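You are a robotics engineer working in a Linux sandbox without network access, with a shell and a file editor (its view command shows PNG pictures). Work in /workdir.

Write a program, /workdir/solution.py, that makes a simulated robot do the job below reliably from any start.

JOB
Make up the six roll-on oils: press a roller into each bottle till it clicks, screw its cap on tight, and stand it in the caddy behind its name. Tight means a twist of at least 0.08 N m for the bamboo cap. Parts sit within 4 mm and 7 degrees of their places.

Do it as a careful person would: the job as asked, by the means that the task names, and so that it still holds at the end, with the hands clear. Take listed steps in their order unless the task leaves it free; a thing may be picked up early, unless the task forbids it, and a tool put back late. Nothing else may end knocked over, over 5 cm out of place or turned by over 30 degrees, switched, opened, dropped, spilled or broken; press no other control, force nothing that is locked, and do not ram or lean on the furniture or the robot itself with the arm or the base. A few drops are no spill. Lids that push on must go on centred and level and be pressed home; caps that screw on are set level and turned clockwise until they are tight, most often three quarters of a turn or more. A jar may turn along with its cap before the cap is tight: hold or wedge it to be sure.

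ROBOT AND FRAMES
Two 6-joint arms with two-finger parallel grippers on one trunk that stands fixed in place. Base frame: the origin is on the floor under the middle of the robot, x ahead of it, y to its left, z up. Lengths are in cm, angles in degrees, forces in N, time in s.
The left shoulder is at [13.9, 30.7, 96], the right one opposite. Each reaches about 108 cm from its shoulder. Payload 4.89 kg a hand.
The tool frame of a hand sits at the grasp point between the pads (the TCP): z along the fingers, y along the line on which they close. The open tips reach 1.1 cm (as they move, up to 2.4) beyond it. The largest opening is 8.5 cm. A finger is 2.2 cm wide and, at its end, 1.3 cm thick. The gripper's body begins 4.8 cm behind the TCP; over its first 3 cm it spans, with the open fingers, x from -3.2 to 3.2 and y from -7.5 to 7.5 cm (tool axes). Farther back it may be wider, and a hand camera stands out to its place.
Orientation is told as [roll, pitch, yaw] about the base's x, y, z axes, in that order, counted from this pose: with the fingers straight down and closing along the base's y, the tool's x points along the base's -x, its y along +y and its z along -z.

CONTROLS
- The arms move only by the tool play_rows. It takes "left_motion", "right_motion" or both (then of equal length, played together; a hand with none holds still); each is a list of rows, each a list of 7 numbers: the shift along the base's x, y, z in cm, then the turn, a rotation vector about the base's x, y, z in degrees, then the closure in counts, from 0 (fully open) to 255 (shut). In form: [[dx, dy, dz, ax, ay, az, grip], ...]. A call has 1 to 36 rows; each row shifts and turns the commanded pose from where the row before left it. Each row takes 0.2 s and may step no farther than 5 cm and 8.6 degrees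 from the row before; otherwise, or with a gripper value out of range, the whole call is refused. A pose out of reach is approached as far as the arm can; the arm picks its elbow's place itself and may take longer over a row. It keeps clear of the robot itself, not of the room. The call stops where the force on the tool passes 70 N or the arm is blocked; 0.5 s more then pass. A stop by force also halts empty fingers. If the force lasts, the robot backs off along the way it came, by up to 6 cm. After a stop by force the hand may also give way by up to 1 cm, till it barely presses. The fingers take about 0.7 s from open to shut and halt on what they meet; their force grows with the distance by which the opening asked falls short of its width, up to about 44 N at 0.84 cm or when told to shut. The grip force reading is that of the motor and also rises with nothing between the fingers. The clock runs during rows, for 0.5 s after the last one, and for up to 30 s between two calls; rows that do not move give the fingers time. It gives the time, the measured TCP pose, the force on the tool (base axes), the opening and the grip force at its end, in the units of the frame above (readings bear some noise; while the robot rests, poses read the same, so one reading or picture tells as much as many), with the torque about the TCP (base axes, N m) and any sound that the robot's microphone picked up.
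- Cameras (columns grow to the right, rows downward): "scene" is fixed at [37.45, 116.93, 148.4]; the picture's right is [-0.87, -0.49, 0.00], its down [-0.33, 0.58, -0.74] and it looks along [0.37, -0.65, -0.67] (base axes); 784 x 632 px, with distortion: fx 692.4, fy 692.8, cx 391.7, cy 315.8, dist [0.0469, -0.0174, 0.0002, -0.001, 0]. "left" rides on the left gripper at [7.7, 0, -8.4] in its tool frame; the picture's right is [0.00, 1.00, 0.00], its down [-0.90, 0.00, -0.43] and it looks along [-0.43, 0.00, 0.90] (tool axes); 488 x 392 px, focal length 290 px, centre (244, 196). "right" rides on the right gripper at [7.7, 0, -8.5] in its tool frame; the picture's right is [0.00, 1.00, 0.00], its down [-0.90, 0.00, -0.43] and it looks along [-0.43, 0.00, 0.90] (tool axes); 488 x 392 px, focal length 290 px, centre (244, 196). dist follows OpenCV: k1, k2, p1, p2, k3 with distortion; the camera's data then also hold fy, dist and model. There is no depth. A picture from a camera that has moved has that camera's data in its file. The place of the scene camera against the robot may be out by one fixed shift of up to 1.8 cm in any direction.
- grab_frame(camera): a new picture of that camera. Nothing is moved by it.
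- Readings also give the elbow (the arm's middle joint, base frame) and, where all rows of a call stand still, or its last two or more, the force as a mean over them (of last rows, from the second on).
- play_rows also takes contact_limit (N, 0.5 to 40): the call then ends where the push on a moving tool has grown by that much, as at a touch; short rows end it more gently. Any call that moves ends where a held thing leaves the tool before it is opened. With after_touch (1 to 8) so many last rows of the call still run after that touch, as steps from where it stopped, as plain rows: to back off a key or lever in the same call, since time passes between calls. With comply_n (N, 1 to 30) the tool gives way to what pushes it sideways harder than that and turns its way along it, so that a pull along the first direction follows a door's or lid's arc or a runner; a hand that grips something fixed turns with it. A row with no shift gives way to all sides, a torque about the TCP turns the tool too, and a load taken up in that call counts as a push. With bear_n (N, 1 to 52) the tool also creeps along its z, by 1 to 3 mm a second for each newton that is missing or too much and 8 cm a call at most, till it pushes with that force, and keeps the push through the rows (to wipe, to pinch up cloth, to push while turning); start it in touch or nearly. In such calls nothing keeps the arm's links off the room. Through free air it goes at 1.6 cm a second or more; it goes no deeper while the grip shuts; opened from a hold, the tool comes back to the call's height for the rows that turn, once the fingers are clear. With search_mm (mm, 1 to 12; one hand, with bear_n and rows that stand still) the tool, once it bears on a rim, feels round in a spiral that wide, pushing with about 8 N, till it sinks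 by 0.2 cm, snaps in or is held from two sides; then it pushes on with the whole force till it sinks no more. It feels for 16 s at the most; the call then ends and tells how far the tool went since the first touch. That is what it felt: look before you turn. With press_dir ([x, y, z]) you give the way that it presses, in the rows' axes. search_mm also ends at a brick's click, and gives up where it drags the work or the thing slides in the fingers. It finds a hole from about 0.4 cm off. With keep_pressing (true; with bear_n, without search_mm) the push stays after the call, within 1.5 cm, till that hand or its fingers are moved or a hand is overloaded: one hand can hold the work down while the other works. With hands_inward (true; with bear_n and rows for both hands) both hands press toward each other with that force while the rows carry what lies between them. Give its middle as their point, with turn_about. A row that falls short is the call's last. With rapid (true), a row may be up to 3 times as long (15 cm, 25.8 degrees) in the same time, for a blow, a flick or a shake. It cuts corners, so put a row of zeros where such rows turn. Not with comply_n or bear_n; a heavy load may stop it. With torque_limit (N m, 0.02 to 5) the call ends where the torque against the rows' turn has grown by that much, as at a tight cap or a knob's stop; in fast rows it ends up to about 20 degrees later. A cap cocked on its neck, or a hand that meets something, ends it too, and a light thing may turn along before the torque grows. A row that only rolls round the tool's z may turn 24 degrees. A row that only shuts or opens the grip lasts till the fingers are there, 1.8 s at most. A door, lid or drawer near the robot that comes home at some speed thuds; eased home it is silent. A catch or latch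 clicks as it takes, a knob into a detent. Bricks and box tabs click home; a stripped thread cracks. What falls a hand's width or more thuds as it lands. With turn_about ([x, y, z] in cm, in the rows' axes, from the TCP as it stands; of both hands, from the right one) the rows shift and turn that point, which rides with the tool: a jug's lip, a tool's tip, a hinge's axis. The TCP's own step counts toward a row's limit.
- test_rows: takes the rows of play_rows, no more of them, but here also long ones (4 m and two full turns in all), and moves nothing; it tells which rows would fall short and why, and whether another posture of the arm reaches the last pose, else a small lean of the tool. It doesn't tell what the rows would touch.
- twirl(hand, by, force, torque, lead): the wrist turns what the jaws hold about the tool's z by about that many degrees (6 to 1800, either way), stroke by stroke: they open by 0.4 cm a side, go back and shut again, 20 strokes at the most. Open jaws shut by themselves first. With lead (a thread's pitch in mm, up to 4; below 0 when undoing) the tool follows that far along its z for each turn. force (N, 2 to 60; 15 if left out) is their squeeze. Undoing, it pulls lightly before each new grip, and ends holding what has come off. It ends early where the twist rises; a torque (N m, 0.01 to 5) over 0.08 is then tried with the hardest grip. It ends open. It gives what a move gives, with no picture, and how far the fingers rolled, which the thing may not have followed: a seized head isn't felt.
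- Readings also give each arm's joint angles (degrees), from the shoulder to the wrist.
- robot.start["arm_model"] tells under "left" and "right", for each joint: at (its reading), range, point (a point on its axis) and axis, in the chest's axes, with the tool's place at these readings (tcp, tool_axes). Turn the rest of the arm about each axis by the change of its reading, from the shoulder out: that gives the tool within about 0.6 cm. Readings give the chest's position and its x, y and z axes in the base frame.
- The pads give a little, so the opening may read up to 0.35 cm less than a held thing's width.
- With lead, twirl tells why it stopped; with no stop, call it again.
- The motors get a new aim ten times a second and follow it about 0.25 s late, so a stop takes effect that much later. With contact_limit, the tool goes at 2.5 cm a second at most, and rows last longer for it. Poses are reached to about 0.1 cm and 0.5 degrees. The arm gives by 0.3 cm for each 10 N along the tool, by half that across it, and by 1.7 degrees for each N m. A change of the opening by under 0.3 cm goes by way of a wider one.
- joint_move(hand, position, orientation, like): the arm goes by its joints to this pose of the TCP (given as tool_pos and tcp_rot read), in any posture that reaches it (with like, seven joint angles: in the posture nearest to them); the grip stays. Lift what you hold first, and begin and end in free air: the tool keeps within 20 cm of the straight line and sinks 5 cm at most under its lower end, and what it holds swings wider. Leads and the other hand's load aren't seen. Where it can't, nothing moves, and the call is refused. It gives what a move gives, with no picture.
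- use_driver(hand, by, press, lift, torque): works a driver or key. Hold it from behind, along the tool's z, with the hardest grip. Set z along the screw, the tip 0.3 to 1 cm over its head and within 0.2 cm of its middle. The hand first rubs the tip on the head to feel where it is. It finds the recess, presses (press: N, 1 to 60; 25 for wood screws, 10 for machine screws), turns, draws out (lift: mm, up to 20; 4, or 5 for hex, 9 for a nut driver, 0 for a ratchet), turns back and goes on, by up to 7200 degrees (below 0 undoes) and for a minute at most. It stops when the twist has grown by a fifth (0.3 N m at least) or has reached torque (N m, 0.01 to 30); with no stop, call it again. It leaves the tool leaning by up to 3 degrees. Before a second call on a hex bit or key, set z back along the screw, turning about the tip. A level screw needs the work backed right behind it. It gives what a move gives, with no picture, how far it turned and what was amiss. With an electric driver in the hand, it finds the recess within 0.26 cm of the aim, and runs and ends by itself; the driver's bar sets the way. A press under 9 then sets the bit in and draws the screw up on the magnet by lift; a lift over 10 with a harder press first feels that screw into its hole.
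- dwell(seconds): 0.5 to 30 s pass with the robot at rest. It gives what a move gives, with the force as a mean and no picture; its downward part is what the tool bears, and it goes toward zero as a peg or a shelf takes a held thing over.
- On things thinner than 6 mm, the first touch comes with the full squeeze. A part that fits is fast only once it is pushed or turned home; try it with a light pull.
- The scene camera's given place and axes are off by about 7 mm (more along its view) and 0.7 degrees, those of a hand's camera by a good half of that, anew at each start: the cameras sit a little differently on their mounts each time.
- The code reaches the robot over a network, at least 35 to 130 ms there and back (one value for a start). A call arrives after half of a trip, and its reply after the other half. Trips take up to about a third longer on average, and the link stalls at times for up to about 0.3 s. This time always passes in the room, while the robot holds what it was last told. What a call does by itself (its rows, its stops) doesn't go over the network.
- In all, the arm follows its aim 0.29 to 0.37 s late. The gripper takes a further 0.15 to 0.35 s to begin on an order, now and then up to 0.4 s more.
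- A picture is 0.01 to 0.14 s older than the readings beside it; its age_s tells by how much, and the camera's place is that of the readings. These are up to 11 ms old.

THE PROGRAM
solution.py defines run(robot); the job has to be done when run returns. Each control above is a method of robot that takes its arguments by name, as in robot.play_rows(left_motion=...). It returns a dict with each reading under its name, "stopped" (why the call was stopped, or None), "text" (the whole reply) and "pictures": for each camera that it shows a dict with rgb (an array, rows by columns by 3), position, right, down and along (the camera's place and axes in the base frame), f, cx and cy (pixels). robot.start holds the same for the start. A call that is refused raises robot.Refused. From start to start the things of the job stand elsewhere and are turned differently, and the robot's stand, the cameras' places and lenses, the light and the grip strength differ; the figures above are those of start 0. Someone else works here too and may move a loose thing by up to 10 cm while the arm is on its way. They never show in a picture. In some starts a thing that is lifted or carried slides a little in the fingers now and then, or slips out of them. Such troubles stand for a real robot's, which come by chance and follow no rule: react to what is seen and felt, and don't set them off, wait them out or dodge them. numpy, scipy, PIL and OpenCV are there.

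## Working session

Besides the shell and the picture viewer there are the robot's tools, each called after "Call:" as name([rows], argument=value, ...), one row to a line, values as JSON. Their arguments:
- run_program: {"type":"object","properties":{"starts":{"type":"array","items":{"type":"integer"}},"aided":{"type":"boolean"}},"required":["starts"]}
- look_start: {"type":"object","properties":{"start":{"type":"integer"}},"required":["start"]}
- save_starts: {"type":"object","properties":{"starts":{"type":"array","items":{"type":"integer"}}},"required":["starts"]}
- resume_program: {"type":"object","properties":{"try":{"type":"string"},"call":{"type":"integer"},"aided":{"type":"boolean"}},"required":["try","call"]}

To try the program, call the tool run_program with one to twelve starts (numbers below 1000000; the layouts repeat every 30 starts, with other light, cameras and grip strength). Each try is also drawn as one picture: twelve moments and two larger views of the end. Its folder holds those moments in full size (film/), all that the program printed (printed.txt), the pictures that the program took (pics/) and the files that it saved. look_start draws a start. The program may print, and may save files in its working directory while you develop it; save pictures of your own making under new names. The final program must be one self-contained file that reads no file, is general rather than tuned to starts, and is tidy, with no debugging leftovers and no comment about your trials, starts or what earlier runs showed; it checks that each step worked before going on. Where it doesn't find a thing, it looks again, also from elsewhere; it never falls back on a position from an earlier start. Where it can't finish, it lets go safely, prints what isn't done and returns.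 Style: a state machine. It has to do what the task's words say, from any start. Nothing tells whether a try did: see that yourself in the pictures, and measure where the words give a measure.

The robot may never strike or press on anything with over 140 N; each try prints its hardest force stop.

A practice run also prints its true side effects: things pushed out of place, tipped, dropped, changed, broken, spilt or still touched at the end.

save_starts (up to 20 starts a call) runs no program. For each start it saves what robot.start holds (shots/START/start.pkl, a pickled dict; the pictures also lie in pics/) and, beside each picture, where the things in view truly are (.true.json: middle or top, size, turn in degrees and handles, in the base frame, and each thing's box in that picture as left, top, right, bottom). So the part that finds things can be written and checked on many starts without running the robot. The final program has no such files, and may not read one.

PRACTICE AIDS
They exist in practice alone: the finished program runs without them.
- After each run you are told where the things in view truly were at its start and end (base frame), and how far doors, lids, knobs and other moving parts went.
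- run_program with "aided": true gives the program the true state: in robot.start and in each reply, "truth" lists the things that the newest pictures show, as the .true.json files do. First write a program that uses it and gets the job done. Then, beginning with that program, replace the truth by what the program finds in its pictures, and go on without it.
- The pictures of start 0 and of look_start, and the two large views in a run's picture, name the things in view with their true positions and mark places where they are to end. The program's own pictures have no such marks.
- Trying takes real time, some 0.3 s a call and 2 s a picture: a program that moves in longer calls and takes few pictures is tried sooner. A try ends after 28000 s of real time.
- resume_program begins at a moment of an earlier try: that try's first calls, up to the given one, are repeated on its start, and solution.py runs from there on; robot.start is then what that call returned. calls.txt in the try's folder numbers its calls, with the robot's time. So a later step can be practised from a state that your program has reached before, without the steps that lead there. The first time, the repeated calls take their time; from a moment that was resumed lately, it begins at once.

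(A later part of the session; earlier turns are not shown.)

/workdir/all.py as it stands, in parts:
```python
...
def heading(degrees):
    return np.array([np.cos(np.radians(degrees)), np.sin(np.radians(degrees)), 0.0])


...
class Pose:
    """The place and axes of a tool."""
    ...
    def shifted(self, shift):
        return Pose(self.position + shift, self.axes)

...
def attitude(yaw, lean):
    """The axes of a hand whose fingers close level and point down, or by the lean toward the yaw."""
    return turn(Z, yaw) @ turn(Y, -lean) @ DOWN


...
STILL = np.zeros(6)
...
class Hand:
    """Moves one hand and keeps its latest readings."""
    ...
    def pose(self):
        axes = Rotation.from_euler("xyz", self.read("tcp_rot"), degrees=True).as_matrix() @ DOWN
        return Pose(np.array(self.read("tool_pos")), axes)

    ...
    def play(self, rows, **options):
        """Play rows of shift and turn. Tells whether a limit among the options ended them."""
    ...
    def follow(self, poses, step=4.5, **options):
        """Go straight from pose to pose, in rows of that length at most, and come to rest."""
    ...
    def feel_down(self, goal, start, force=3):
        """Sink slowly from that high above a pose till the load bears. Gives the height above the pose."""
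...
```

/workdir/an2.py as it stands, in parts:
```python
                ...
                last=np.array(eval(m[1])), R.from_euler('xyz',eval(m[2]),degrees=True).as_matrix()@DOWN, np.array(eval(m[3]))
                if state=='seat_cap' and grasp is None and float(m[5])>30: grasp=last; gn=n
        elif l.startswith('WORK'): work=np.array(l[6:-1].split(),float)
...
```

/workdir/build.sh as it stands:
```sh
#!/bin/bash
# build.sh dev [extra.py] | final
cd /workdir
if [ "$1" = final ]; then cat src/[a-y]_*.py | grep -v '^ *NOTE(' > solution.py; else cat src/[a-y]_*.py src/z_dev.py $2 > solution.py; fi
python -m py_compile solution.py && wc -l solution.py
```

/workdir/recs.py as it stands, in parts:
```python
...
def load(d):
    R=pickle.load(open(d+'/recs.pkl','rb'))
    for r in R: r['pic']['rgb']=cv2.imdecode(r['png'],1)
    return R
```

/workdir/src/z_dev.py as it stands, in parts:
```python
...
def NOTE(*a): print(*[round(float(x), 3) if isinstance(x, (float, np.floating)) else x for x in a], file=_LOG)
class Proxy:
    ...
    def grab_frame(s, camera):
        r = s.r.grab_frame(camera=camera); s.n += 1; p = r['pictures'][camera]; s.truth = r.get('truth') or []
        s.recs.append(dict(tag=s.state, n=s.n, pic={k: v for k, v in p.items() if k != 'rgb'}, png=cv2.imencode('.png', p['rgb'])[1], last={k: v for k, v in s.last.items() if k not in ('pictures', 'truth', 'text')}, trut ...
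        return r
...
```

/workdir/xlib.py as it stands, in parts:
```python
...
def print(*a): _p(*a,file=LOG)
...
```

```bash
cd /workdir && sed -i 's/float(m\[5\])>30/float(m[5])>15/' an2.py && python an2.py 011
```

```text
h -0.33 s1 #213 k0 gx -0.01  off -0.07 0.00 (array([0., 0., 4.]), 0) [-0.54  0.06 -0.8 ]
h -0.05 s1 #333 k0 gx nan  off -0.04 0.05 (array([0., 0., 4.]), 0) [-0.61 -0.79 -0.9 ]
h -0.05 s2 #307 k0 gx 0.17  off 0.13 -0.01 (array([0., 0., 4.]), 0) [ 0.61 -0.36 -0.5 ]
h -0.04 s4 #195 k0 gx nan  off -0.02 0.03 (array([0., 0., 4.]), 0) [-0.44 -1.05 -0.51]
h -0.04 s9 #838 k0 gx -0.00  off 0.00 0.05 (array([0., 0., 4.]), 0) [ 0.91  0.45 -0.1 ]
h -0.03 s8 #94 k0 gx 0.14  off 0.02 -0.06 (array([0., 0., 4.]), 0) [-0.5  0.2 -0.1]
h -0.03 s1 #660 k0 gx -0.00  off -0.05 0.01 (array([0., 0., 4.]), 0) [ 0.46  0.23 -0.4 ]
h -0.03 s1 #762 k0 gx -0.05  off -0.10 0.05 None [-0.13  0.48  1.3 ]
h -0.03 s5 #183 k0 gx 0.04  off 0.05 0.04 None [-0.01  0.82  0.2 ]
h -0.03 s5 #682 k0 gx 0.04  off 0.05 0.00 (array([0., 0., 4.]), 0) [-0.02 -0.32 -0.4 ]
h -0.03 s6 #744 k0 gx -0.02  off -0.05 0.07 (array([0., 0., 4.]), 0) [-0.74 -0.3   0.31]
h -0.03 s7 #196 k0 gx 0.11  off 0.07 -0.04 (array([0., 0., 4.]), 0) [ 1.4  1.2 -0.1]
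h -0.03 s9 #109 k0 gx -0.11  off -0.05 0.01 (array([0., 0., 4.]), 0) [-0.26 -0.18  0.  ]
h -0.03 s9 #1086 k0 gx -0.02  off 0.07 -0.01 (array([0. , 0. , 4.1]), 0) [-0.66  0.55 -1.  ]
h -0.02 s3 #194 k1 gx nan  off 0.14 0.01 (array([0., 0., 4.]), 0) [ 0.84  0.33 -0.6 ]
h -0.02 s4 #495 k0 gx 0.12  off -0.03 0.00 None [ 0.17  0.15 -0.4 ]
h -0.02 s4 #696 k0 gx 0.07  off 0.02 0.03 (array([0., 0., 4.]), 0) [-1.24 -0.01 -0.8 ]
h -0.02 s6 #152 k0 gx 0.09  off 0.01 -0.06 (array([0., 0., 4.]), 0) [-0.28  0.65 -0.1 ]
h -0.02 s7 #452 k0 gx 0.08  off 0.12 0.06 (array([0., 0., 4.]), 0) [-1.3  -1.09 -1.  ]
h -0.02 s8 #1054 k0 gx -0.01  off -0.04 -0.01 (array([0., 0., 4.]), 0) [ 1.01 -0.67 -0.29]
h -0.02 s9 #1182 k0 gx 0.00  off -0.01 0.01 None [ 0.23 -0.46 -1.  ]
h -0.01 s3 #95 k0 gx -0.06  off 0.04 0.06 (array([0., 0., 4.]), 0) [-0.41 -0.01 -0.7 ]
h -0.01 s4 #822 k0 gx 0.07  off 0.09 -0.07 (array([0., 0., 4.]), 0) [-0.75  0.11 -0.4 ]
h -0.00 s0 #341 k0 gx nan  off 0.03 -0.01 (array([0., 0., 4.]), 0) [ 0.26  0.17 -0.6 ]
h 0.00 s0 #549 k0 gx -0.06  off 0.05 -0.04 (array([0., 0., 4.]), 0) [ 0.37 -0.62 -0.1 ]
h -0.00 s1 #426 k0 gx -0.01  off -0.02 -0.05 (array([0., 0., 4.]), 0) [ 0.1  -0.17 -0.4 ]
h 0.00 s9 #598 k0 gx nan  off -0.10 0.03 (array([0., 0., 4.]), 0) [-0.34  0.11 -0.1 ]
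h 0.01 s9 #964 k0 gx 0.02  off 0.01 0.02 (array([0., 0., 4.]), 0) [ 1.01  0.48 -0.5 ]
h 0.01 s7 #965 k0 gx nan  off -0.09 -0.03 (array([ 0. , -0.1,  4. ]), 0) [-1.43 -0.13 -0.1 ]
h 0.02 s0 #648 k0 gx -0.04  off 0.02 -0.03 None [ 0.14  0.25 -0.4 ]
h 0.33 s0 #214 k0 gx nan  off -0.01 -0.05 (array([0., 0., 4.]), 0) [0.6  0.88 1.3 ]
h 0.33 s0 #442 k0 gx nan  off -0.00 0.04 (array([0., 0., 4.]), 0) [ 0.1  -0.39  0.4 ]
h 0.33 s8 #707 k0 gx nan  off -0.01 0.08 (array([0., 0., 4.]), 0) [-0.01 -0.73  0.6 ]
h 0.34 s4 #603 k0 gx 0.11  off -0.01 -0.07 (array([0., 0., 4.]), 0) [-1.15  0.41  0.6 ]
h 0.34 s5 #487 k0 gx nan  off -0.03 0.04 (array([0., 0., 4.]), 0) [0.29 0.08 0.3 ]
h 0.34 s5 #891 k0 gx 0.01  off -0.06 0.02 (array([0., 0., 4.]), 0) [-0.68  0.23  0.31]
h 0.34 s7 #96 k0 gx 0.05  off -0.02 0.07 (array([0., 0., 4.]), 0) [-0.01 -0.73  0.5 ]
h 0.34 s9 #348 k0 gx nan  off 0.04 -0.04 (array([0., 0., 4.]), 0) [-0.56  0.16 -0.1 ]
h 0.35 s1 #553 k0 gx 0.13  off -0.02 -0.06 (array([0., 0., 4.]), 0) [ 0.1  -0.39  0.6 ]
h 0.36 s2 #94 k0 gx nan  off -0.05 0.02 (array([0., 0., 4.]), 0) [-0.47  0.6   0.4 ]
h 0.36 s8 #608 k0 gx -0.03  off -0.01 -0.12 None [-0.1  1.1  0.6]
h 0.36 s9 #1357 k0 gx nan  off -0.06 -0.03 (array([ 0. , -0.1,  4. ]), 0) [ 0.65 -0.32  0.6 ]
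h 0.37 s9 #473 k0 gx nan  off -0.06 0.01 (array([0., 0., 4.]), 0) [ 0.79 -0.62 -0.5 ]
h 0.38 s5 #781 k0 gx 0.02  off -0.04 0.07 (array([0., 0., 4.]), 0) [ 0.73 -1.57 -1.2 ]
h 0.38 s8 #823 k0 gx nan  off 0.07 0.03 (array([0., 0., 4.]), 0) [-0.01 -0.73  0.3 ]
h 0.39 s2 #192 k0 gx 0.03  off -0.06 0.02 (array([0., 0., 4.]), 0) [ 0.11  0.34 -0.6 ]
h 0.39 s6 #278 k0 gx 0.00  off -0.17 0.04 (array([0.1, 0. , 4. ]), 0) [ 0.8 -0.2  0.3]
h 0.40 s8 #1179 k0 gx -0.08  off -0.09 -0.03 (array([0., 0., 4.]), 0) [-0.1   0.39  0.  ]
h 0.41 s3 #576 k0 gx -0.08  off 0.02 -0.03 (array([0., 0., 4.]), 0) [ 0.71  0.81 -0.2 ]
h 0.41 s8 #479 k0 gx -0.01  off 0.07 -0.07 None [-1.51  0.21 -0.2 ]
h 0.42 s4 #97 k0 gx 0.11  off 0.08 -0.09 (array([0., 0., 4.]), 0) [0.28 0.9  0.9 ]
h 0.43 s7 #546 k0 gx nan  off 0.03 -0.10 (array([0., 0., 4.]), 0) [-1.39  0.15 -0.69]
h 0.43 s9 #717 k0 gx 0.04  off -0.05 0.04 (array([0., 0., 4.]), 0) [ 0.39 -0.31 -1.2 ]
h 0.47 s3 #460 k0 gx -0.15  off -0.11 0.10 (array([0., 0., 4.]), 0) [ 0.24  0.27 -0.2 ]
h 0.47 s4 #916 k0 gx nan  off -0.02 -0.11 (array([0., 0., 4.]), 0) [ 0.28  0.49 -0.3 ]
h 0.48 s0 #91 k0 gx nan  off 0.03 0.07 (array([0., 0., 4.]), 0) [-0.49 -0.86 -1.1 ]
h 0.48 s5 #92 k0 gx nan  off 0.04 -0.12 (array([0., 0., 4.]), 0) [ 0.37  0.93 -1.  ]
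h 0.48 s7 #1190 k0 gx nan  off 0.14 -0.03 (array([0., 0., 4.]), 0) [-0.61  0.36  0.6 ]
h 0.50 s3 #319 k0 gx nan  off 0.00 0.04 (array([0., 0., 4.]), 0) [ 0.01 -0.41 -0.6 ]
h 0.50 s5 #370 k0 gx 0.01  off -0.04 0.14 None [-0.44  0.5  -0.3 ]
h 0.88 s1 #94 k0 gx nan  off 0.06 -0.06 (array([0., 0., 4.]), 0) [ 0.1 -0.   0.5]
h 1.24 s0 #749 k1 gx -0.06  off 0.18 -0.07 (array([0., 0., 4.]), 0) [-2.1  -0.25  0.71]
h 1.27 s3 #191 k0 gx nan  off 0.01 0.04 (array([0., 0., 4.]), 0) [ 0.56 -1.71 -0.1 ]
h 1.28 s4 #414 k2 gx 0.05  off -0.03 -0.05 None [ 0.47 -0.6   0.5 ]
h 1.28 s7 #870 k0 gx nan  off 0.15 0.09 (array([0., 0., 4.]), 0) [-0.45 -0.64  0.2 ]
h 1.28 s8 #389 k1 gx -0.04  off 0.22 -0.01 None [-1.33 -0.45 -0.4 ]
h 1.28 s9 #1267 k0 gx nan  off -0.15 0.06 (array([0., 0., 4.]), 0) [-0.21 -0.37  0.1 ]
h 1.29 s7 #675 k1 gx nan  off 0.12 0.01 (array([0., 0., 4.]), 0) [-0.06  0.31  0.1 ]
h 1.30 s8 #386 k0 gx -0.04  off -0.01 -0.18 None [-0.27  0.24  0.1 ]
h 1.31 s4 #407 k0 gx 0.05  off 0.22 -0.15 None [-0.34  0.11 -0.4 ]
h 1.31 s8 #206 k0 gx 0.01  off -0.19 -0.10 None [ 0.88  0.96 -0.7 ]
h 1.31 s8 #209 k1 gx 0.01  off 0.17 -0.09 None [-0.88  1.32 -0.59]
h 1.32 s7 #879 k2 gx nan  off -0.15 -0.01 (array([0., 0., 4.]), 0) [ 0.57 -1.71  0.3 ]
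h 1.32 s8 #290 k0 gx 0.04  off -0.09 0.11 None [ 0.18 -0.67  0.4 ]
h 1.33 s0 #745 k0 gx -0.06  off -0.20 -0.06 (array([0., 0., 4.]), 0) [ 0.1   0.03 -0.6 ]
h 1.33 s8 #293 k1 gx 0.04  off 0.25 0.11 None [-0.27 -0.17  0.3 ]
h 1.34 s7 #775 k1 gx nan  off 0.12 0.02 (array([0., 0., 4.]), 0) [-0.13  0.48 -0.4 ]
h 1.35 s7 #770 k0 gx nan  off -0.06 0.17 (array([0., 0., 4.]), 0) [-0.09 -0.44 -0.1 ]
h 1.36 s8 #212 k2 gx 0.01  off -0.19 -0.06 None [-0.02 -0.32 -0.  ]
h 1.36 s9 #1273 k1 gx nan  off 0.17 0.09 (array([0., 0., 4.]), 0) [-0.29 -0.08 -0.6 ]
h 1.38 s4 #410 k1 gx 0.05  off 0.32 -0.10 None [-0.97 -0.26 -0.1 ]
h 1.39 s7 #681 k2 gx nan  off -0.28 -0.04 (array([0., 0., 4.]), 0) [-0.39  0.47 -0.2 ]
h 1.39 s8 #394 k2 gx -0.04  off -0.13 0.05 None [ 0.67 -0.54 -0.7 ]
h 1.42 s7 #876 k1 gx nan  off 0.28 -0.01 (array([0., 0., 4.]), 0) [-0.61  1.49 -0.6 ]
h 1.44 s0 #752 k2 gx -0.06  off -0.32 -0.07 (array([0., 0., 4.]), 0) [ 0.6   0.47 -0.1 ]
h 1.47 s7 #778 k2 gx nan  off -0.38 0.06 (array([0., 0., 4.]), 0) [ 0.59 -0.26  0.6 ]
h 1.49 s9 #1276 k2 gx nan  off -0.31 0.14 (array([0., 0., 4.]), 0) [ 0.2  -0.36 -0.9 ]
h 1.50 s7 #669 k0 gx nan  off -0.32 -0.20 (array([0., 0., 4.]), 0) [ 0.47  0.39 -0.4 ]
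h 1.66 s8 #296 k2 gx 0.04  off -0.44 0.10 None [-0.11 -0.34  0.5 ]
```

```bash
cd /workdir && for i in 0 1 2 3 4 5 6 7 8 9; do echo "--- $i"; grep -E "^FEEL oil|^caddy|MISHAP stow|^== stow" runs/011_start$i/log.txt | sed -E 's/Block\(top=array\(//g; s/, size=[^)]*\)\)//g; s/np.float64\(([-0-9]+\.[0-9]{2})[0-9]*\)/\1/g; s/ click.*//; s/ \(.cap.*//' | awk '/^FEEL/{printf " %s(%s)", $3, $NF; next} {printf "\n%s", $0} END{print ""}' | cut -c1-330; python - <<E
import pickle
R=pickle.load(open('runs/011_start$i/recs.pkl','rb'))
print({(tuple(t['centre']),t.get('yaw',t.get('turn'))) for r in R for t in r['truth'] if 'caddy' in t['name']})
E
done 2>&1 | grep -v '^$' | head -150
```

```text
--- 0
== stow call 373 red
caddy [91.07, 49.14, 77.17]), yaw=283.76 0.839 [91.07, 49.13, 77.17]), yaw=283.86
== stow call 478 purple
caddy [91.06, 49.1 , 77.17]), yaw=283.91 0.819 [91.07, 49.14, 77.17]), yaw=283.76 0.011(5)
== stow call 574 green
caddy [91.03, 49.1 , 77.17]), yaw=283.86 0.779 [91.06, 49.1 , 77.17]), yaw=283.91 0.01(0)
== stow call 671 yellow
caddy [91.07, 49.12, 77.17]), yaw=283.86 0.751 [91.03, 49.1 , 77.17]), yaw=283.86 0.0(0)
{((91.2, 49.1, 75.6), -76.0)}
--- 1
== stow call 124 red
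caddy [93.24, 49.87, 77.16]), yaw=270.65 0.844 [93.22, 49.86, 77.16]), yaw=270.55 1.87(5) 2.01(5) 1.94(5) 2.19(5) 0.01(5)
== stow call 251 yellow
caddy [93.21, 49.87, 77.16]), yaw=270.65 0.75 [93.24, 49.87, 77.16]), yaw=270.65 1.88(5) 2.2(5) 1.91(5) 2.09(5) 0.0(5)
== stow call 355 orange
caddy [93.22, 49.86, 77.16]), yaw=270.49 0.761 [93.21, 49.87, 77.16]), yaw=270.65 -0.03(5)
== stow call 589 green
caddy [93.21, 49.84, 77.16]), yaw=270.67 0.783 [93.19, 49.84, 77.16]), yaw=270.67
== stow call 686 blue
caddy [93.22, 49.82, 77.16]), yaw=270.56 0.784 [93.21, 49.84, 77.16]), yaw=270.67 -0.01(0)
== stow call 790 purple
caddy [93.22, 49.82, 77.16]), yaw=270.63 0.77 [93.22, 49.82, 77.16]), yaw=270.56 0.0(5)
{((93.2, 49.8, 75.6), -89.0)}
--- 2
== stow call 119 green
caddy [93.1 , 49.05, 77.19]), yaw=253.65 0.79 [93.12, 49.02, 77.19]), yaw=253.49 0.03(0)
== stow call 228 yellow
caddy [93.1 , 49.02, 77.19]), yaw=253.65 0.771 [93.1 , 49.05, 77.19]), yaw=253.65 0.01(5)
{((93.1, 49.0, 75.6), -106.0)}
--- 3
== stow call 114 purple
caddy [87.05, 50.12, 77.17]), yaw=270.12 0.862 [87.04, 50.15, 77.17]), yaw=270.12 -0.0(0)
== stow call 342 yellow
caddy [87.03, 50.16, 77.17]), yaw=270.18 0.848 [87.04, 50.15, 77.17]), yaw=270.12
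== stow call 484 green
caddy [87.08, 50.13, 77.17]), yaw=270.06 0.838 [87.04, 50.16, 77.17]), yaw=270.17 0.0(0)
{((87.1, 50.1, 75.6), -90.0)}
--- 4
== stow call 116 yellow
caddy [93.13, 50.76, 77.17]), yaw=267.99 0.799 [93.11, 50.75, 77.17]), yaw=267.87 -0.02(5)
== stow call 214 red
caddy [93.09, 50.79, 77.17]), yaw=267.93 0.853 [93.13, 50.76, 77.17]), yaw=267.99 1.97(10) 2.21(10) 1.97(10) 2.11(10) 1.98(10) 2.13(10) 2.06(10) 2.21(10) 2.23(10) 2.22(10) 2.22(10) 2.23(10) 2.21(10)
!! MISHAP stow Mishap("the oil doesn't go into its hole") 0.01(10) -0.01(0)
== stow call 336 red ('oil', 'red', array([80.1 , 31.97, 78.67]))
caddy [93.14, 50.79, 77.17]), yaw=268.02 0.862 [93.08, 50.77, 77.17]), yaw=267.96 -0.01(10)
== stow call 533 purple
caddy [93.12, 50.75, 77.17]), yaw=267.86 0.832 [93.09, 50.77, 77.17]), yaw=267.91
== stow call 622 blue
caddy [93.11, 50.76, 77.17]), yaw=268.03 0.818 [93.12, 50.75, 77.17]), yaw=267.86 0.01(0)
== stow call 843 green
caddy [93.12, 50.79, 77.17]), yaw=268.02 0.791 [93.1 , 50.76, 77.17]), yaw=267.92
{((93.0, 50.8, 75.6), -92.0)}
--- 5
== stow call 113 purple
caddy [91.26, 52.19, 77.16]), yaw=279.98 0.834 [91.24, 52.24, 77.16]), yaw=279.97 0.0(5)
== stow call 400 red
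caddy [91.24, 52.26, 77.16]), yaw=279.86 0.861 [91.24, 52.22, 77.16]), yaw=280.02
== stow call 512 yellow
!! MISHAP stow Mishap('the oil is no longer in the fingers') 0.01(0) 0.038(-55) 0.0(0)
== stow call 610 yellow ('oil', 'yellow', array([79.97, 34.95, 78.66]))
caddy [91.25, 52.24, 77.16]), yaw=280.09 0.805 [91.23, 52.21, 77.16]), yaw=280.02 0.0(0)
== stow call 706 blue
caddy [91.25, 52.2 , 77.16]), yaw=280.03 0.825 [91.25, 52.24, 77.16]), yaw=280.09 0.0(0)
== stow call 819 orange
caddy [91.25, 52.25, 77.16]), yaw=279.98 0.802 [91.25, 52.2 , 77.16]), yaw=280.03 -0.02(0)
{((91.2, 52.3, 75.6), -80.0)}
--- 6
== stow call 305 purple
caddy [90.86, 51.45, 77.17]), yaw=279.73 0.816 [90.86, 51.5 , 77.17]), yaw=279.78
!! MISHAP stow Mishap("the oil doesn't go into its hole") -0.02(0)
== stow call 423 purple ('oil', 'purple', array([86.23, 29.05, 78.67]))
caddy [90.86, 51.46, 77.17]), yaw=279.65 0.819 [90.85, 51.48, 77.17]), yaw=279.76 1.88(0) 2.11(0) 1.98(0) 2.2(0) 1.9(0) 1.98(0) 2.14(0) 2.21(0) 2.1(0) 2.22(0) 2.08(0) 2.12(0) 2.2(0)
!! MISHAP stow Mishap("the oil doesn't go into its hole") 0.03(0) -0.0(0)
== stow call 542 purple ('oil', 'purple', array([86.12, 29.07, 78.67]))
!! MISHAP stow Mishap('there is no room to set a oil down') -0.0(0) -0.01(0)
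== stow call 610 purple ('oil', 'purple', array([86.05, 29.1 , 78.67]))
!! MISHAP stow Mishap('there is no room to set a oil down') -0.01(0) -0.0(0)
== stow call 677 purple ('oil', 'purple', array([86.13, 29.2 , 78.67]))
caddy [90.85, 51.46, 77.17]), yaw=279.67 0.817 [90.85, 51.49, 77.17]), yaw=279.72 0.02(0)
{((90.8, 51.4, 75.6), -80.0)}
--- 7
== stow call 118 red
caddy [92.41, 52.82, 77.17]), yaw=257.49 0.83 [92.41, 52.76, 77.17]), yaw=257.39 -0.01(15)
== stow call 220 yellow
caddy [92.4 , 52.8 , 77.17]), yaw=257.61 0.766 [92.41, 52.82, 77.17]), yaw=257.49 1.89(5) 1.96(5) 1.98(5) 1.98(5) 1.87(5) 1.88(5) 2.12(5) 2.19(5) 2.2(5) 2.19(5) 2.21(5) 2.19(5) 2.2(5)
!! MISHAP stow Mishap("the oil doesn't go into its hole") -0.0(5) -0.02(0)
== stow call 375 yellow ('oil', 'yellow', array([77.05, 46.9 , 78.67]))
caddy [92.41, 52.8 , 77.17]), yaw=257.62 0.771 [92.42, 52.77, 77.17]), yaw=257.41 0.01(5)
== stow call 472 purple
caddy [92.41, 52.8 , 77.17]), yaw=257.57 0.758 [92.41, 52.8 , 77.17]), yaw=257.62 -0.02(0)
== stow call 988 blue
caddy [92.36, 52.81, 77.17]), yaw=257.71 0.78 [92.42, 52.78, 77.17]), yaw=257.45
!! MISHAP stow Mishap("the oil doesn't go into its hole") -0.0(0)
== stow call 1121 blue ('oil', 'blue', array([76.92, 44.  , 78.67]))
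caddy [92.36, 52.81, 77.17]), yaw=257.66 0.777 [92.41, 52.77, 77.17]), yaw=257.45 -0.01(0)
{((92.4, 52.8, 75.6), -103.0)}
--- 8
== stow call 122 purple
caddy [91.62, 51.07, 77.18]), yaw=268.36 0.822 [91.62, 51.08, 77.18]), yaw=268.36 1.25(0) 2.21(0) 0.01(0)
== stow call 632 red
caddy [91.63, 51.12, 77.18]), yaw=268.35 0.859 [91.61, 51.07, 77.18]), yaw=268.33
== stow call 728 yellow
caddy [91.64, 51.09, 77.18]), yaw=268.35 0.793 [91.63, 51.12, 77.18]), yaw=268.35 1.92(0) 1.94(0) 1.86(0) 2.07(0) 0.01(0)
== stow call 848 orange
caddy [91.63, 51.11, 77.18]), yaw=268.30 0.797 [91.64, 51.09, 77.18]), yaw=268.35 1.87(5) 2.0(5) 2.01(5) 2.08(5) 1.94(5) 2.2(5) 1.88(5) 2.18(5) 2.19(5) 2.21(5) 2.19(5) 2.21(5) 2.2(5)
!! MISHAP stow Mishap("the oil doesn't go into its hole") 0.02(5) -0.02(0)
== stow call 968 orange ('oil', 'orange', array([77.03, 44.02, 78.68]))
caddy [91.65, 51.08, 77.18]), yaw=268.28 0.8 [91.59, 51.08, 77.18]), yaw=268.43 1.94(5) 2.21(5) 0.08(5)
{((91.6, 51.0, 75.6), -92.0)}
--- 9
== stow call 178 yellow
!! MISHAP stow Mishap('the oil is no longer in the fingers') -0.01(0) 0.105(-55) 0.03(0)
== stow call 275 yellow ('oil', 'yellow', array([74.02, 26.08, 78.67]))
caddy [91.58, 54.92, 77.17]), yaw=270.32 0.792 [91.59, 54.91, 77.17]), yaw=270.30 0.0(0)
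== stow call 631 red
caddy [91.58, 54.95, 77.17]), yaw=270.16 0.842 [91.58, 54.91, 77.17]), yaw=270.36
== stow call 752 purple
caddy [91.59, 54.9 , 77.17]), yaw=270.27 0.828 [91.58, 54.95, 77.17]), yaw=270.16 1.9(0) 2.18(0) 1.94(0) 2.1(0) 0.02(0)
== stow call 1110 blue
caddy [91.61, 54.89, 77.17]), yaw=270.29 0.817 [91.58, 54.92, 77.17]), yaw=270.29
== stow call 1200 orange
caddy [91.59, 54.93, 77.17]), yaw=270.24 0.773 [91.61, 54.89, 77.17]), yaw=270.29 0.02(5)
== stow call 1388 green
caddy [91.59, 54.92, 77.17]), yaw=270.33 0.802 [91.59, 54.91, 77.17]), yaw=270.28
{((91.6, 54.9, 75.6), -90.0)}
```

```bash
cd /workdir
sed -n 88,97p runs/011_start1/calls.txt | cut -c1-200; grep -E "^  #(8[5-9]|9[0-5]) |^WORK" runs/011_start1/log.txt | head -14 | cut -c1-200; grep -E "^  #(12[4-9]|13[0-9]|14[0-9]) " runs/011_start1/log.txt | cut -c1-170; python -c "
import pickle
s=pickle.load(open('shots/0/start.pkl','rb')) if __import__('os').path.exists('shots/0/start.pkl') else None
import glob
s=s or pickle.load(open(glob.glob('shots/*/start.pkl')[0],'rb'))
print([ (j['range']) for j in s['arm_model']['left']['joints']] if 'joints' in s['arm_model']['left'] else s['arm_model']['left'])"
```

```text
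88 218.6 s play_rows
89 219.8 s play_rows
90 221.1 s play_rows
91 224.6 s play_rows
92 226.7 s play_rows
93 227.8 s play_rows
94 231.3 s play_rows
95 232.5 s play_rows
96 238.2 s play_rows
97 239.2 s play_rows
WORK [63.62 20.95 77.66]
  #85 t213.8 l 1r [86.48, 27.69, 81.14] [-0.2, 0.1, 0.1] F [-0.7, -0.4, -0.6] Tz -0.01 w 3.91 0.0  
  #86 t216.3 l 9r [86.4, 27.84, 77.63] [0.1, -0.3, 0.1] F [-0.4, -0.1, -1.3] Tz -0.05 w 3.91 0.0 {'contact_limit': 4} 
  #87 t217.5 l 2r [86.46, 27.9, 77.73] [0.1, -0.3, 0.1] F [0.0, 0.2, 1.1] Tz 0.05 w 3.91 0.0  
  #88 t218.6 l 2r [86.54, 27.82, 77.72] [0.1, -0.3, 0.1] F [0.4, 0.4, -0.1] Tz 0.02 w 3.91 0.1  
  #89 t219.8 l 2r [86.52, 27.81, 77.6] [0.1, -0.3, 0.1] F [-0.1, 0.2, 0.0] Tz -0.03 w 3.91 0.1  
  #90 t221.1 l 1r [86.52, 27.81, 77.6] [0.1, -0.3, 0.1] F [-0.4, -0.1, -0.7] Tz -0.01 w 2.56 35.2  
  #91 t224.6 l 13r [63.71, 20.95, 89.13] [0.1, -0.3, 0.1] F [0.9, 0.7, 0.4] Tz -0.02 w 2.56 34.8  
  #92 t226.7 l 7r [63.6, 20.89, 87.13] [0.1, -0.2, -0.4] F [-0.7, -0.6, -0.5] Tz 0.0 w 2.56 34.5 {'contact_limit': 4} 
  #93 t227.8 l 2r [63.71, 20.96, 87.14] [0.1, -0.2, -0.4] F [0.2, 0.2, 0.1] Tz -0.01 w 2.56 35.4  
  #94 t231.3 l 26r [63.61, 20.93, 85.38] [0.1, -0.2, -0.4] F [-0.1, 0.0, -0.5] Tz 0.02 w 2.56 34.7 {'contact_limit': 3} ["stopped in row 15 (left hand): the force on the tool changed by as much as was
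  #95 t232.5 l 1r [63.53, 21.01, 85.39] [0.1, -0.3, -0.4] F [-0.8, -0.2, -0.9] Tz 0.0 w 3.62 0.1  
WORK [63.76 20.97 77.66]
WORK [63.73 21.03 77.66]
  #124 t293.7 l 1r [63.76, 20.93, 83.81] [0.0, 0.0, 76.4] F [-0.3, 0.5, 0.6] Tz 0.02 w 3.64 0.1  
  #125 t302.0 l 32r [63.7, 21.3, 87.96] [-0.4, -5.0, -119.8] F [-0.4, 0.2, -0.1] Tz 0.0 w 3.64 0.1  
  #126 t303.6 l 1r [63.7, 21.3, 87.96] [-0.5, -5.0, -119.8] F [-0.5, -0.8, 0.5] Tz -0.02 w 3.92 0.1  
  #127 t306.6 l 11r [63.74, 20.95, 84.03] [0.0, -5.2, -120.3] F [0.9, 0.4, 0.8] Tz -0.01 w 3.92 0.1 {'contact_limit': 4} 
  #128 t307.7 l 2r [63.69, 21.0, 83.96] [0.0, -5.2, -120.3] F [-0.3, 0.6, -0.2] Tz 0.01 w 3.92 0.1  
  #129 t308.9 l 2r [63.68, 20.99, 83.97] [0.0, -5.2, -120.3] F [-0.1, 0.5, -0.5] Tz 0.0 w 3.92 0.2  
  #130 t310.0 l 2r [63.71, 21.14, 83.98] [0.0, -5.2, -120.3] F [0.5, 0.3, -0.5] Tz -0.02 w 3.92 0.1  
  #131 t311.4 l 1r [63.75, 21.12, 84.01] [0.1, -5.2, -120.3] F [3.0, -1.4, 0.4] Tz -0.02 w 2.51 34.9  
  #132 t312.9 r 1r [62.65, 20.23, 77.33] [-0.3, 82.1, -151.5] F [-0.3, -0.1, 0.2] Tz 0.03 w 4.59 0.2  
  #133 t315.3 r 8r [54.03, 15.31, 78.78] [-0.3, 82.1, -151.5] F [0.6, -0.7, -0.5] Tz 0.01 w 4.59 0.1  
  #134 t320.8 l 23r [88.31, 57.46, 92.6] [0.1, 0.0, 19.8] F [-0.7, -0.1, -1.0] Tz -0.01 w 2.51 34.6  
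  #136 t323.1 l 7r [94.27, 63.65, 92.93] [-0.1, -5.2, 15.1] F [-0.1, 0.6, 0.5] Tz 0.02 w 2.51 34.4  
  #138 t327.1 l 12r [93.95, 63.84, 87.99] [-0.1, -5.2, 15.1] F [-0.1, 0.3, -0.9] Tz 0.04 w 2.51 35.2 {'contact_limit': 4} 
  #139 t328.2 l 2r [94.08, 63.85, 88.05] [-0.1, -5.2, 15.1] F [-0.2, 0.8, -1.4] Tz -0.03 w 2.51 34.8  
  #140 t330.8 l 29r [94.04, 63.89, 86.88] [-0.2, -5.1, 15.1] F [0.1, -0.6, -0.6] Tz 0.03 w 2.51 35.1 {'contact_limit': 3} ["stopped in row 10 (left hand): the force on th
  #141 t332.4 l 4r [94.32, 63.86, 88.11] [0.3, -5.0, 14.6] F [-0.5, 0.8, -0.9] Tz -0.02 w 2.51 34.6  
  #142 t333.7 l 3r [94.37, 63.78, 87.96] [0.0, -5.6, 15.1] F [-0.7, 1.0, -0.7] Tz 0.0 w 2.51 34.5 {'contact_limit': 4} 
  #143 t334.8 l 2r [94.37, 63.77, 87.96] [0.0, -5.6, 15.1] F [-0.7, -0.1, -0.8] Tz -0.02 w 2.51 34.7  
  #144 t336.0 l 2r [94.26, 63.83, 88.04] [0.0, -5.6, 15.1] F [0.2, 0.6, -1.0] Tz -0.02 w 2.51 35.0  
  #145 t338.5 l 29r [94.14, 63.81, 87.02] [0.0, -5.6, 15.1] F [-1.3, 0.1, 0.2] Tz 0.04 w 2.51 35.1 {'contact_limit': 3} ["stopped in row 10 (left hand): the force on the 
  #146 t340.1 l 4r [93.93, 63.82, 87.99] [-0.1, -5.1, 15.1] F [1.0, 1.2, -0.2] Tz -0.01 w 2.51 34.8  
  #147 t341.4 l 3r [93.81, 63.86, 88.04] [-0.1, -5.1, 15.1] F [-0.1, 0.2, -1.5] Tz 0.03 w 2.51 35.0 {'contact_limit': 4} 
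  #148 t344.0 l 29r [93.84, 63.89, 86.95] [-0.2, -5.4, 15.1] F [0.9, -1.5, 0.1] Tz -0.02 w 2.51 34.6 {'contact_limit': 3} ["stopped in row 10 (left hand): the force on th
  #149 t345.6 l 4r [94.14, 64.04, 88.0] [0.3, -5.2, 15.0] F [0.3, -0.3, -1.1] Tz 0.01 w 2.51 34.7  
{'at': [-34.9, -4.51, 0.0, 106.14, 101.63, 90.0, -34.9], 'range': [[-170.0, 170.0], [-95.0, 112.0], [0.0, 0.0], [2.0, 164.0], [-66.0, 273.0], [-170.0, 170.0], [-175.0, 175.0]], 'point': [[6.0, 42.0, 0.0], [13.9, 30.68, 0.0], [13.9, 30.68, 0.0], [3.66, 39.51, 42.37], [35.15, 61.48, 34.47], [42.41, 51.06, 34.47], [50.62, 56.79, 24.47]], 'axis': [[0.0, 0.0, -1.0], [-0.5722, 0.8201, 0.0], [0.0, 0.0, 0.0], [-0.5722, 0.8201, 0.0], [0.5722, -0.8201, 0.0], [0.8201, 0.5722, 0.0], [-0.0001, 0.0, 1.0]], 'slides': [False, False, False, False, False, False, False], 'tcp': [50.62, 56.79, 10.26], 'tool_axes': [[-1.0, 0.0, -0.0001], [0.0, 1.0, 0.0], [0.0001, 0.0, -1.0]]}
```

```bash
cd /workdir && cat > /tmp/x1.py <<'E'
def run(robot):
    p = Proxy(robot); h = Hand(p, 'left'); h.closure = 255
    base = Pose(np.array([63.70, 21.0, 84.5]), attitude(0, 0))
    def truth():
        p.grab_frame('left')
        NOTE('TRUTH', [(t['name'][:6], t['centre'], t['tilt']) for t in p.truth if abs(t['centre'][0] - 63.7) < 2 and abs(t['centre'][1] - 21) < 2])
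    truth()
    for method, r, way in [('force', .2, 0), ('force', .3, 90), ('force', .45, 225), ('comply', .2, 0), ('comply', .3, 90), ('comply', .45, 225), ('search', .2, 0), ('search', .3, 90), ('search', .2, 270), ('search', .45, 225), ('search', .6, 135)]:
        goal = base.shifted(r * heading(way))
        NOTE('==', method, r, way)
        ht = h.feel_down(goal, 2.6)
        if method == 'force':
            h.play([STILL] * 8, bear_n=6)
            h.play([STILL] * 8, bear_n=10)
        elif method == 'comply':
            h.play([np.r_[0, 0, -.1, 0, 0, 0]] * 20, comply_n=1, contact_limit=10)
        else:
            h.play([STILL] * 4, bear_n=5, search_mm=5, press_dir=[0, 0, -1])
        NOTE('RESULT', h.pose.position - base.position, h.pose.angles)
        h.follow([h.pose.shifted(Z * 3)])
        truth()
E
./build.sh dev /tmp/x1.py
```

```text
1476 solution.py
```

Call:
resume_program(try="011_start1", call=93, aided=true)

```text
start 1: the program ran to its end; ended at 373 s after 69 calls; force stops 0; side effects: ro bottle red is still touched; ro cap4 is still touched; picture: runs/012_start1/film.png
truly, at the start (base frame, cm): walnut oil caddy middle [93.2, 49.8, 75.6], turned -89.0 degrees; red roll-on bottle middle [83.0, 38.3, 77.7], turned -101.0 degrees; orange roll-on bottle middle [75.3, 69.3, 77.7], turned -91.0 degrees; yellow roll-on bottle middle [76.4, 43.0, 77.7], turned 74.0 degrees; green roll-on bottle middle [75.5, 35.8, 77.7], turned -84.0 degrees; blue roll-on bottle middle [73.6, 49.6, 77.7], turned -78.0 degrees; purple roll-on bottle middle [72.1, 56.0, 77.7], turned -49.0 degrees; roller insert middle [91.7, 71.8, 75.1], turned -22.0 degrees; bamboo cap middle [70.0, 39.4, 75.6], turned -72.0 degrees; roller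 insert middle [68.3, 60.4, 75.1], turned -44.0 degrees; bamboo cap middle [68.7, 29.7, 75.6], turned -54.0 degrees; roller insert middle [81.1, 51.2, 75.1], turned 96.0 degrees; bamboo cap middle [74.7, 13.1, 75.6], turned 104.0 degrees; roller insert middle [66.1, 87.7, 75.1], turned 47.0 degrees; bamboo cap middle [77.8, 30.3, 75.6], turned -63.0 degrees; roller insert middle [87.5, 74.2, 75.1], turned -26.0 degrees
truly, at the end (base frame, cm): walnut oil caddy middle [93.2, 49.8, 75.6], turned -89.0 degrees; red roll-on bottle middle [63.7, 21.1, 77.7], turned -162.0 degrees; orange roll-on bottle middle [75.3, 69.3, 77.7], turned -91.0 degrees; yellow roll-on bottle middle [76.4, 43.0, 77.7], turned 74.0 degrees; green roll-on bottle middle [75.5, 35.8, 77.7], turned -84.0 degrees; blue roll-on bottle middle [73.6, 49.6, 77.7], turned -78.0 degrees; purple roll-on bottle middle [72.1, 56.0, 77.7], turned -49.0 degrees; roller insert middle [63.7, 21.0, 81.7], turned -98.0 degrees; bamboo cap middle [70.0, 39.4, 75.6], turned -72.0 degrees; roller insert middle [68.3, 60.4, 75.1], turned -44.0 degrees; bamboo cap middle [68.7, 29.7, 75.6], turned -54.0 degrees; roller insert middle [81.1, 51.2, 75.1], turned 96.0 degrees; bamboo cap middle [74.7, 13.1, 75.6], turned 104.0 degrees; roller insert middle [66.1, 87.7, 75.1], turned 47.0 degrees; bamboo cap middle [77.8, 30.3, 75.6], turned -63.0 degrees; roller insert middle [87.5, 74.2, 75.1], turned -26.0 degrees
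```

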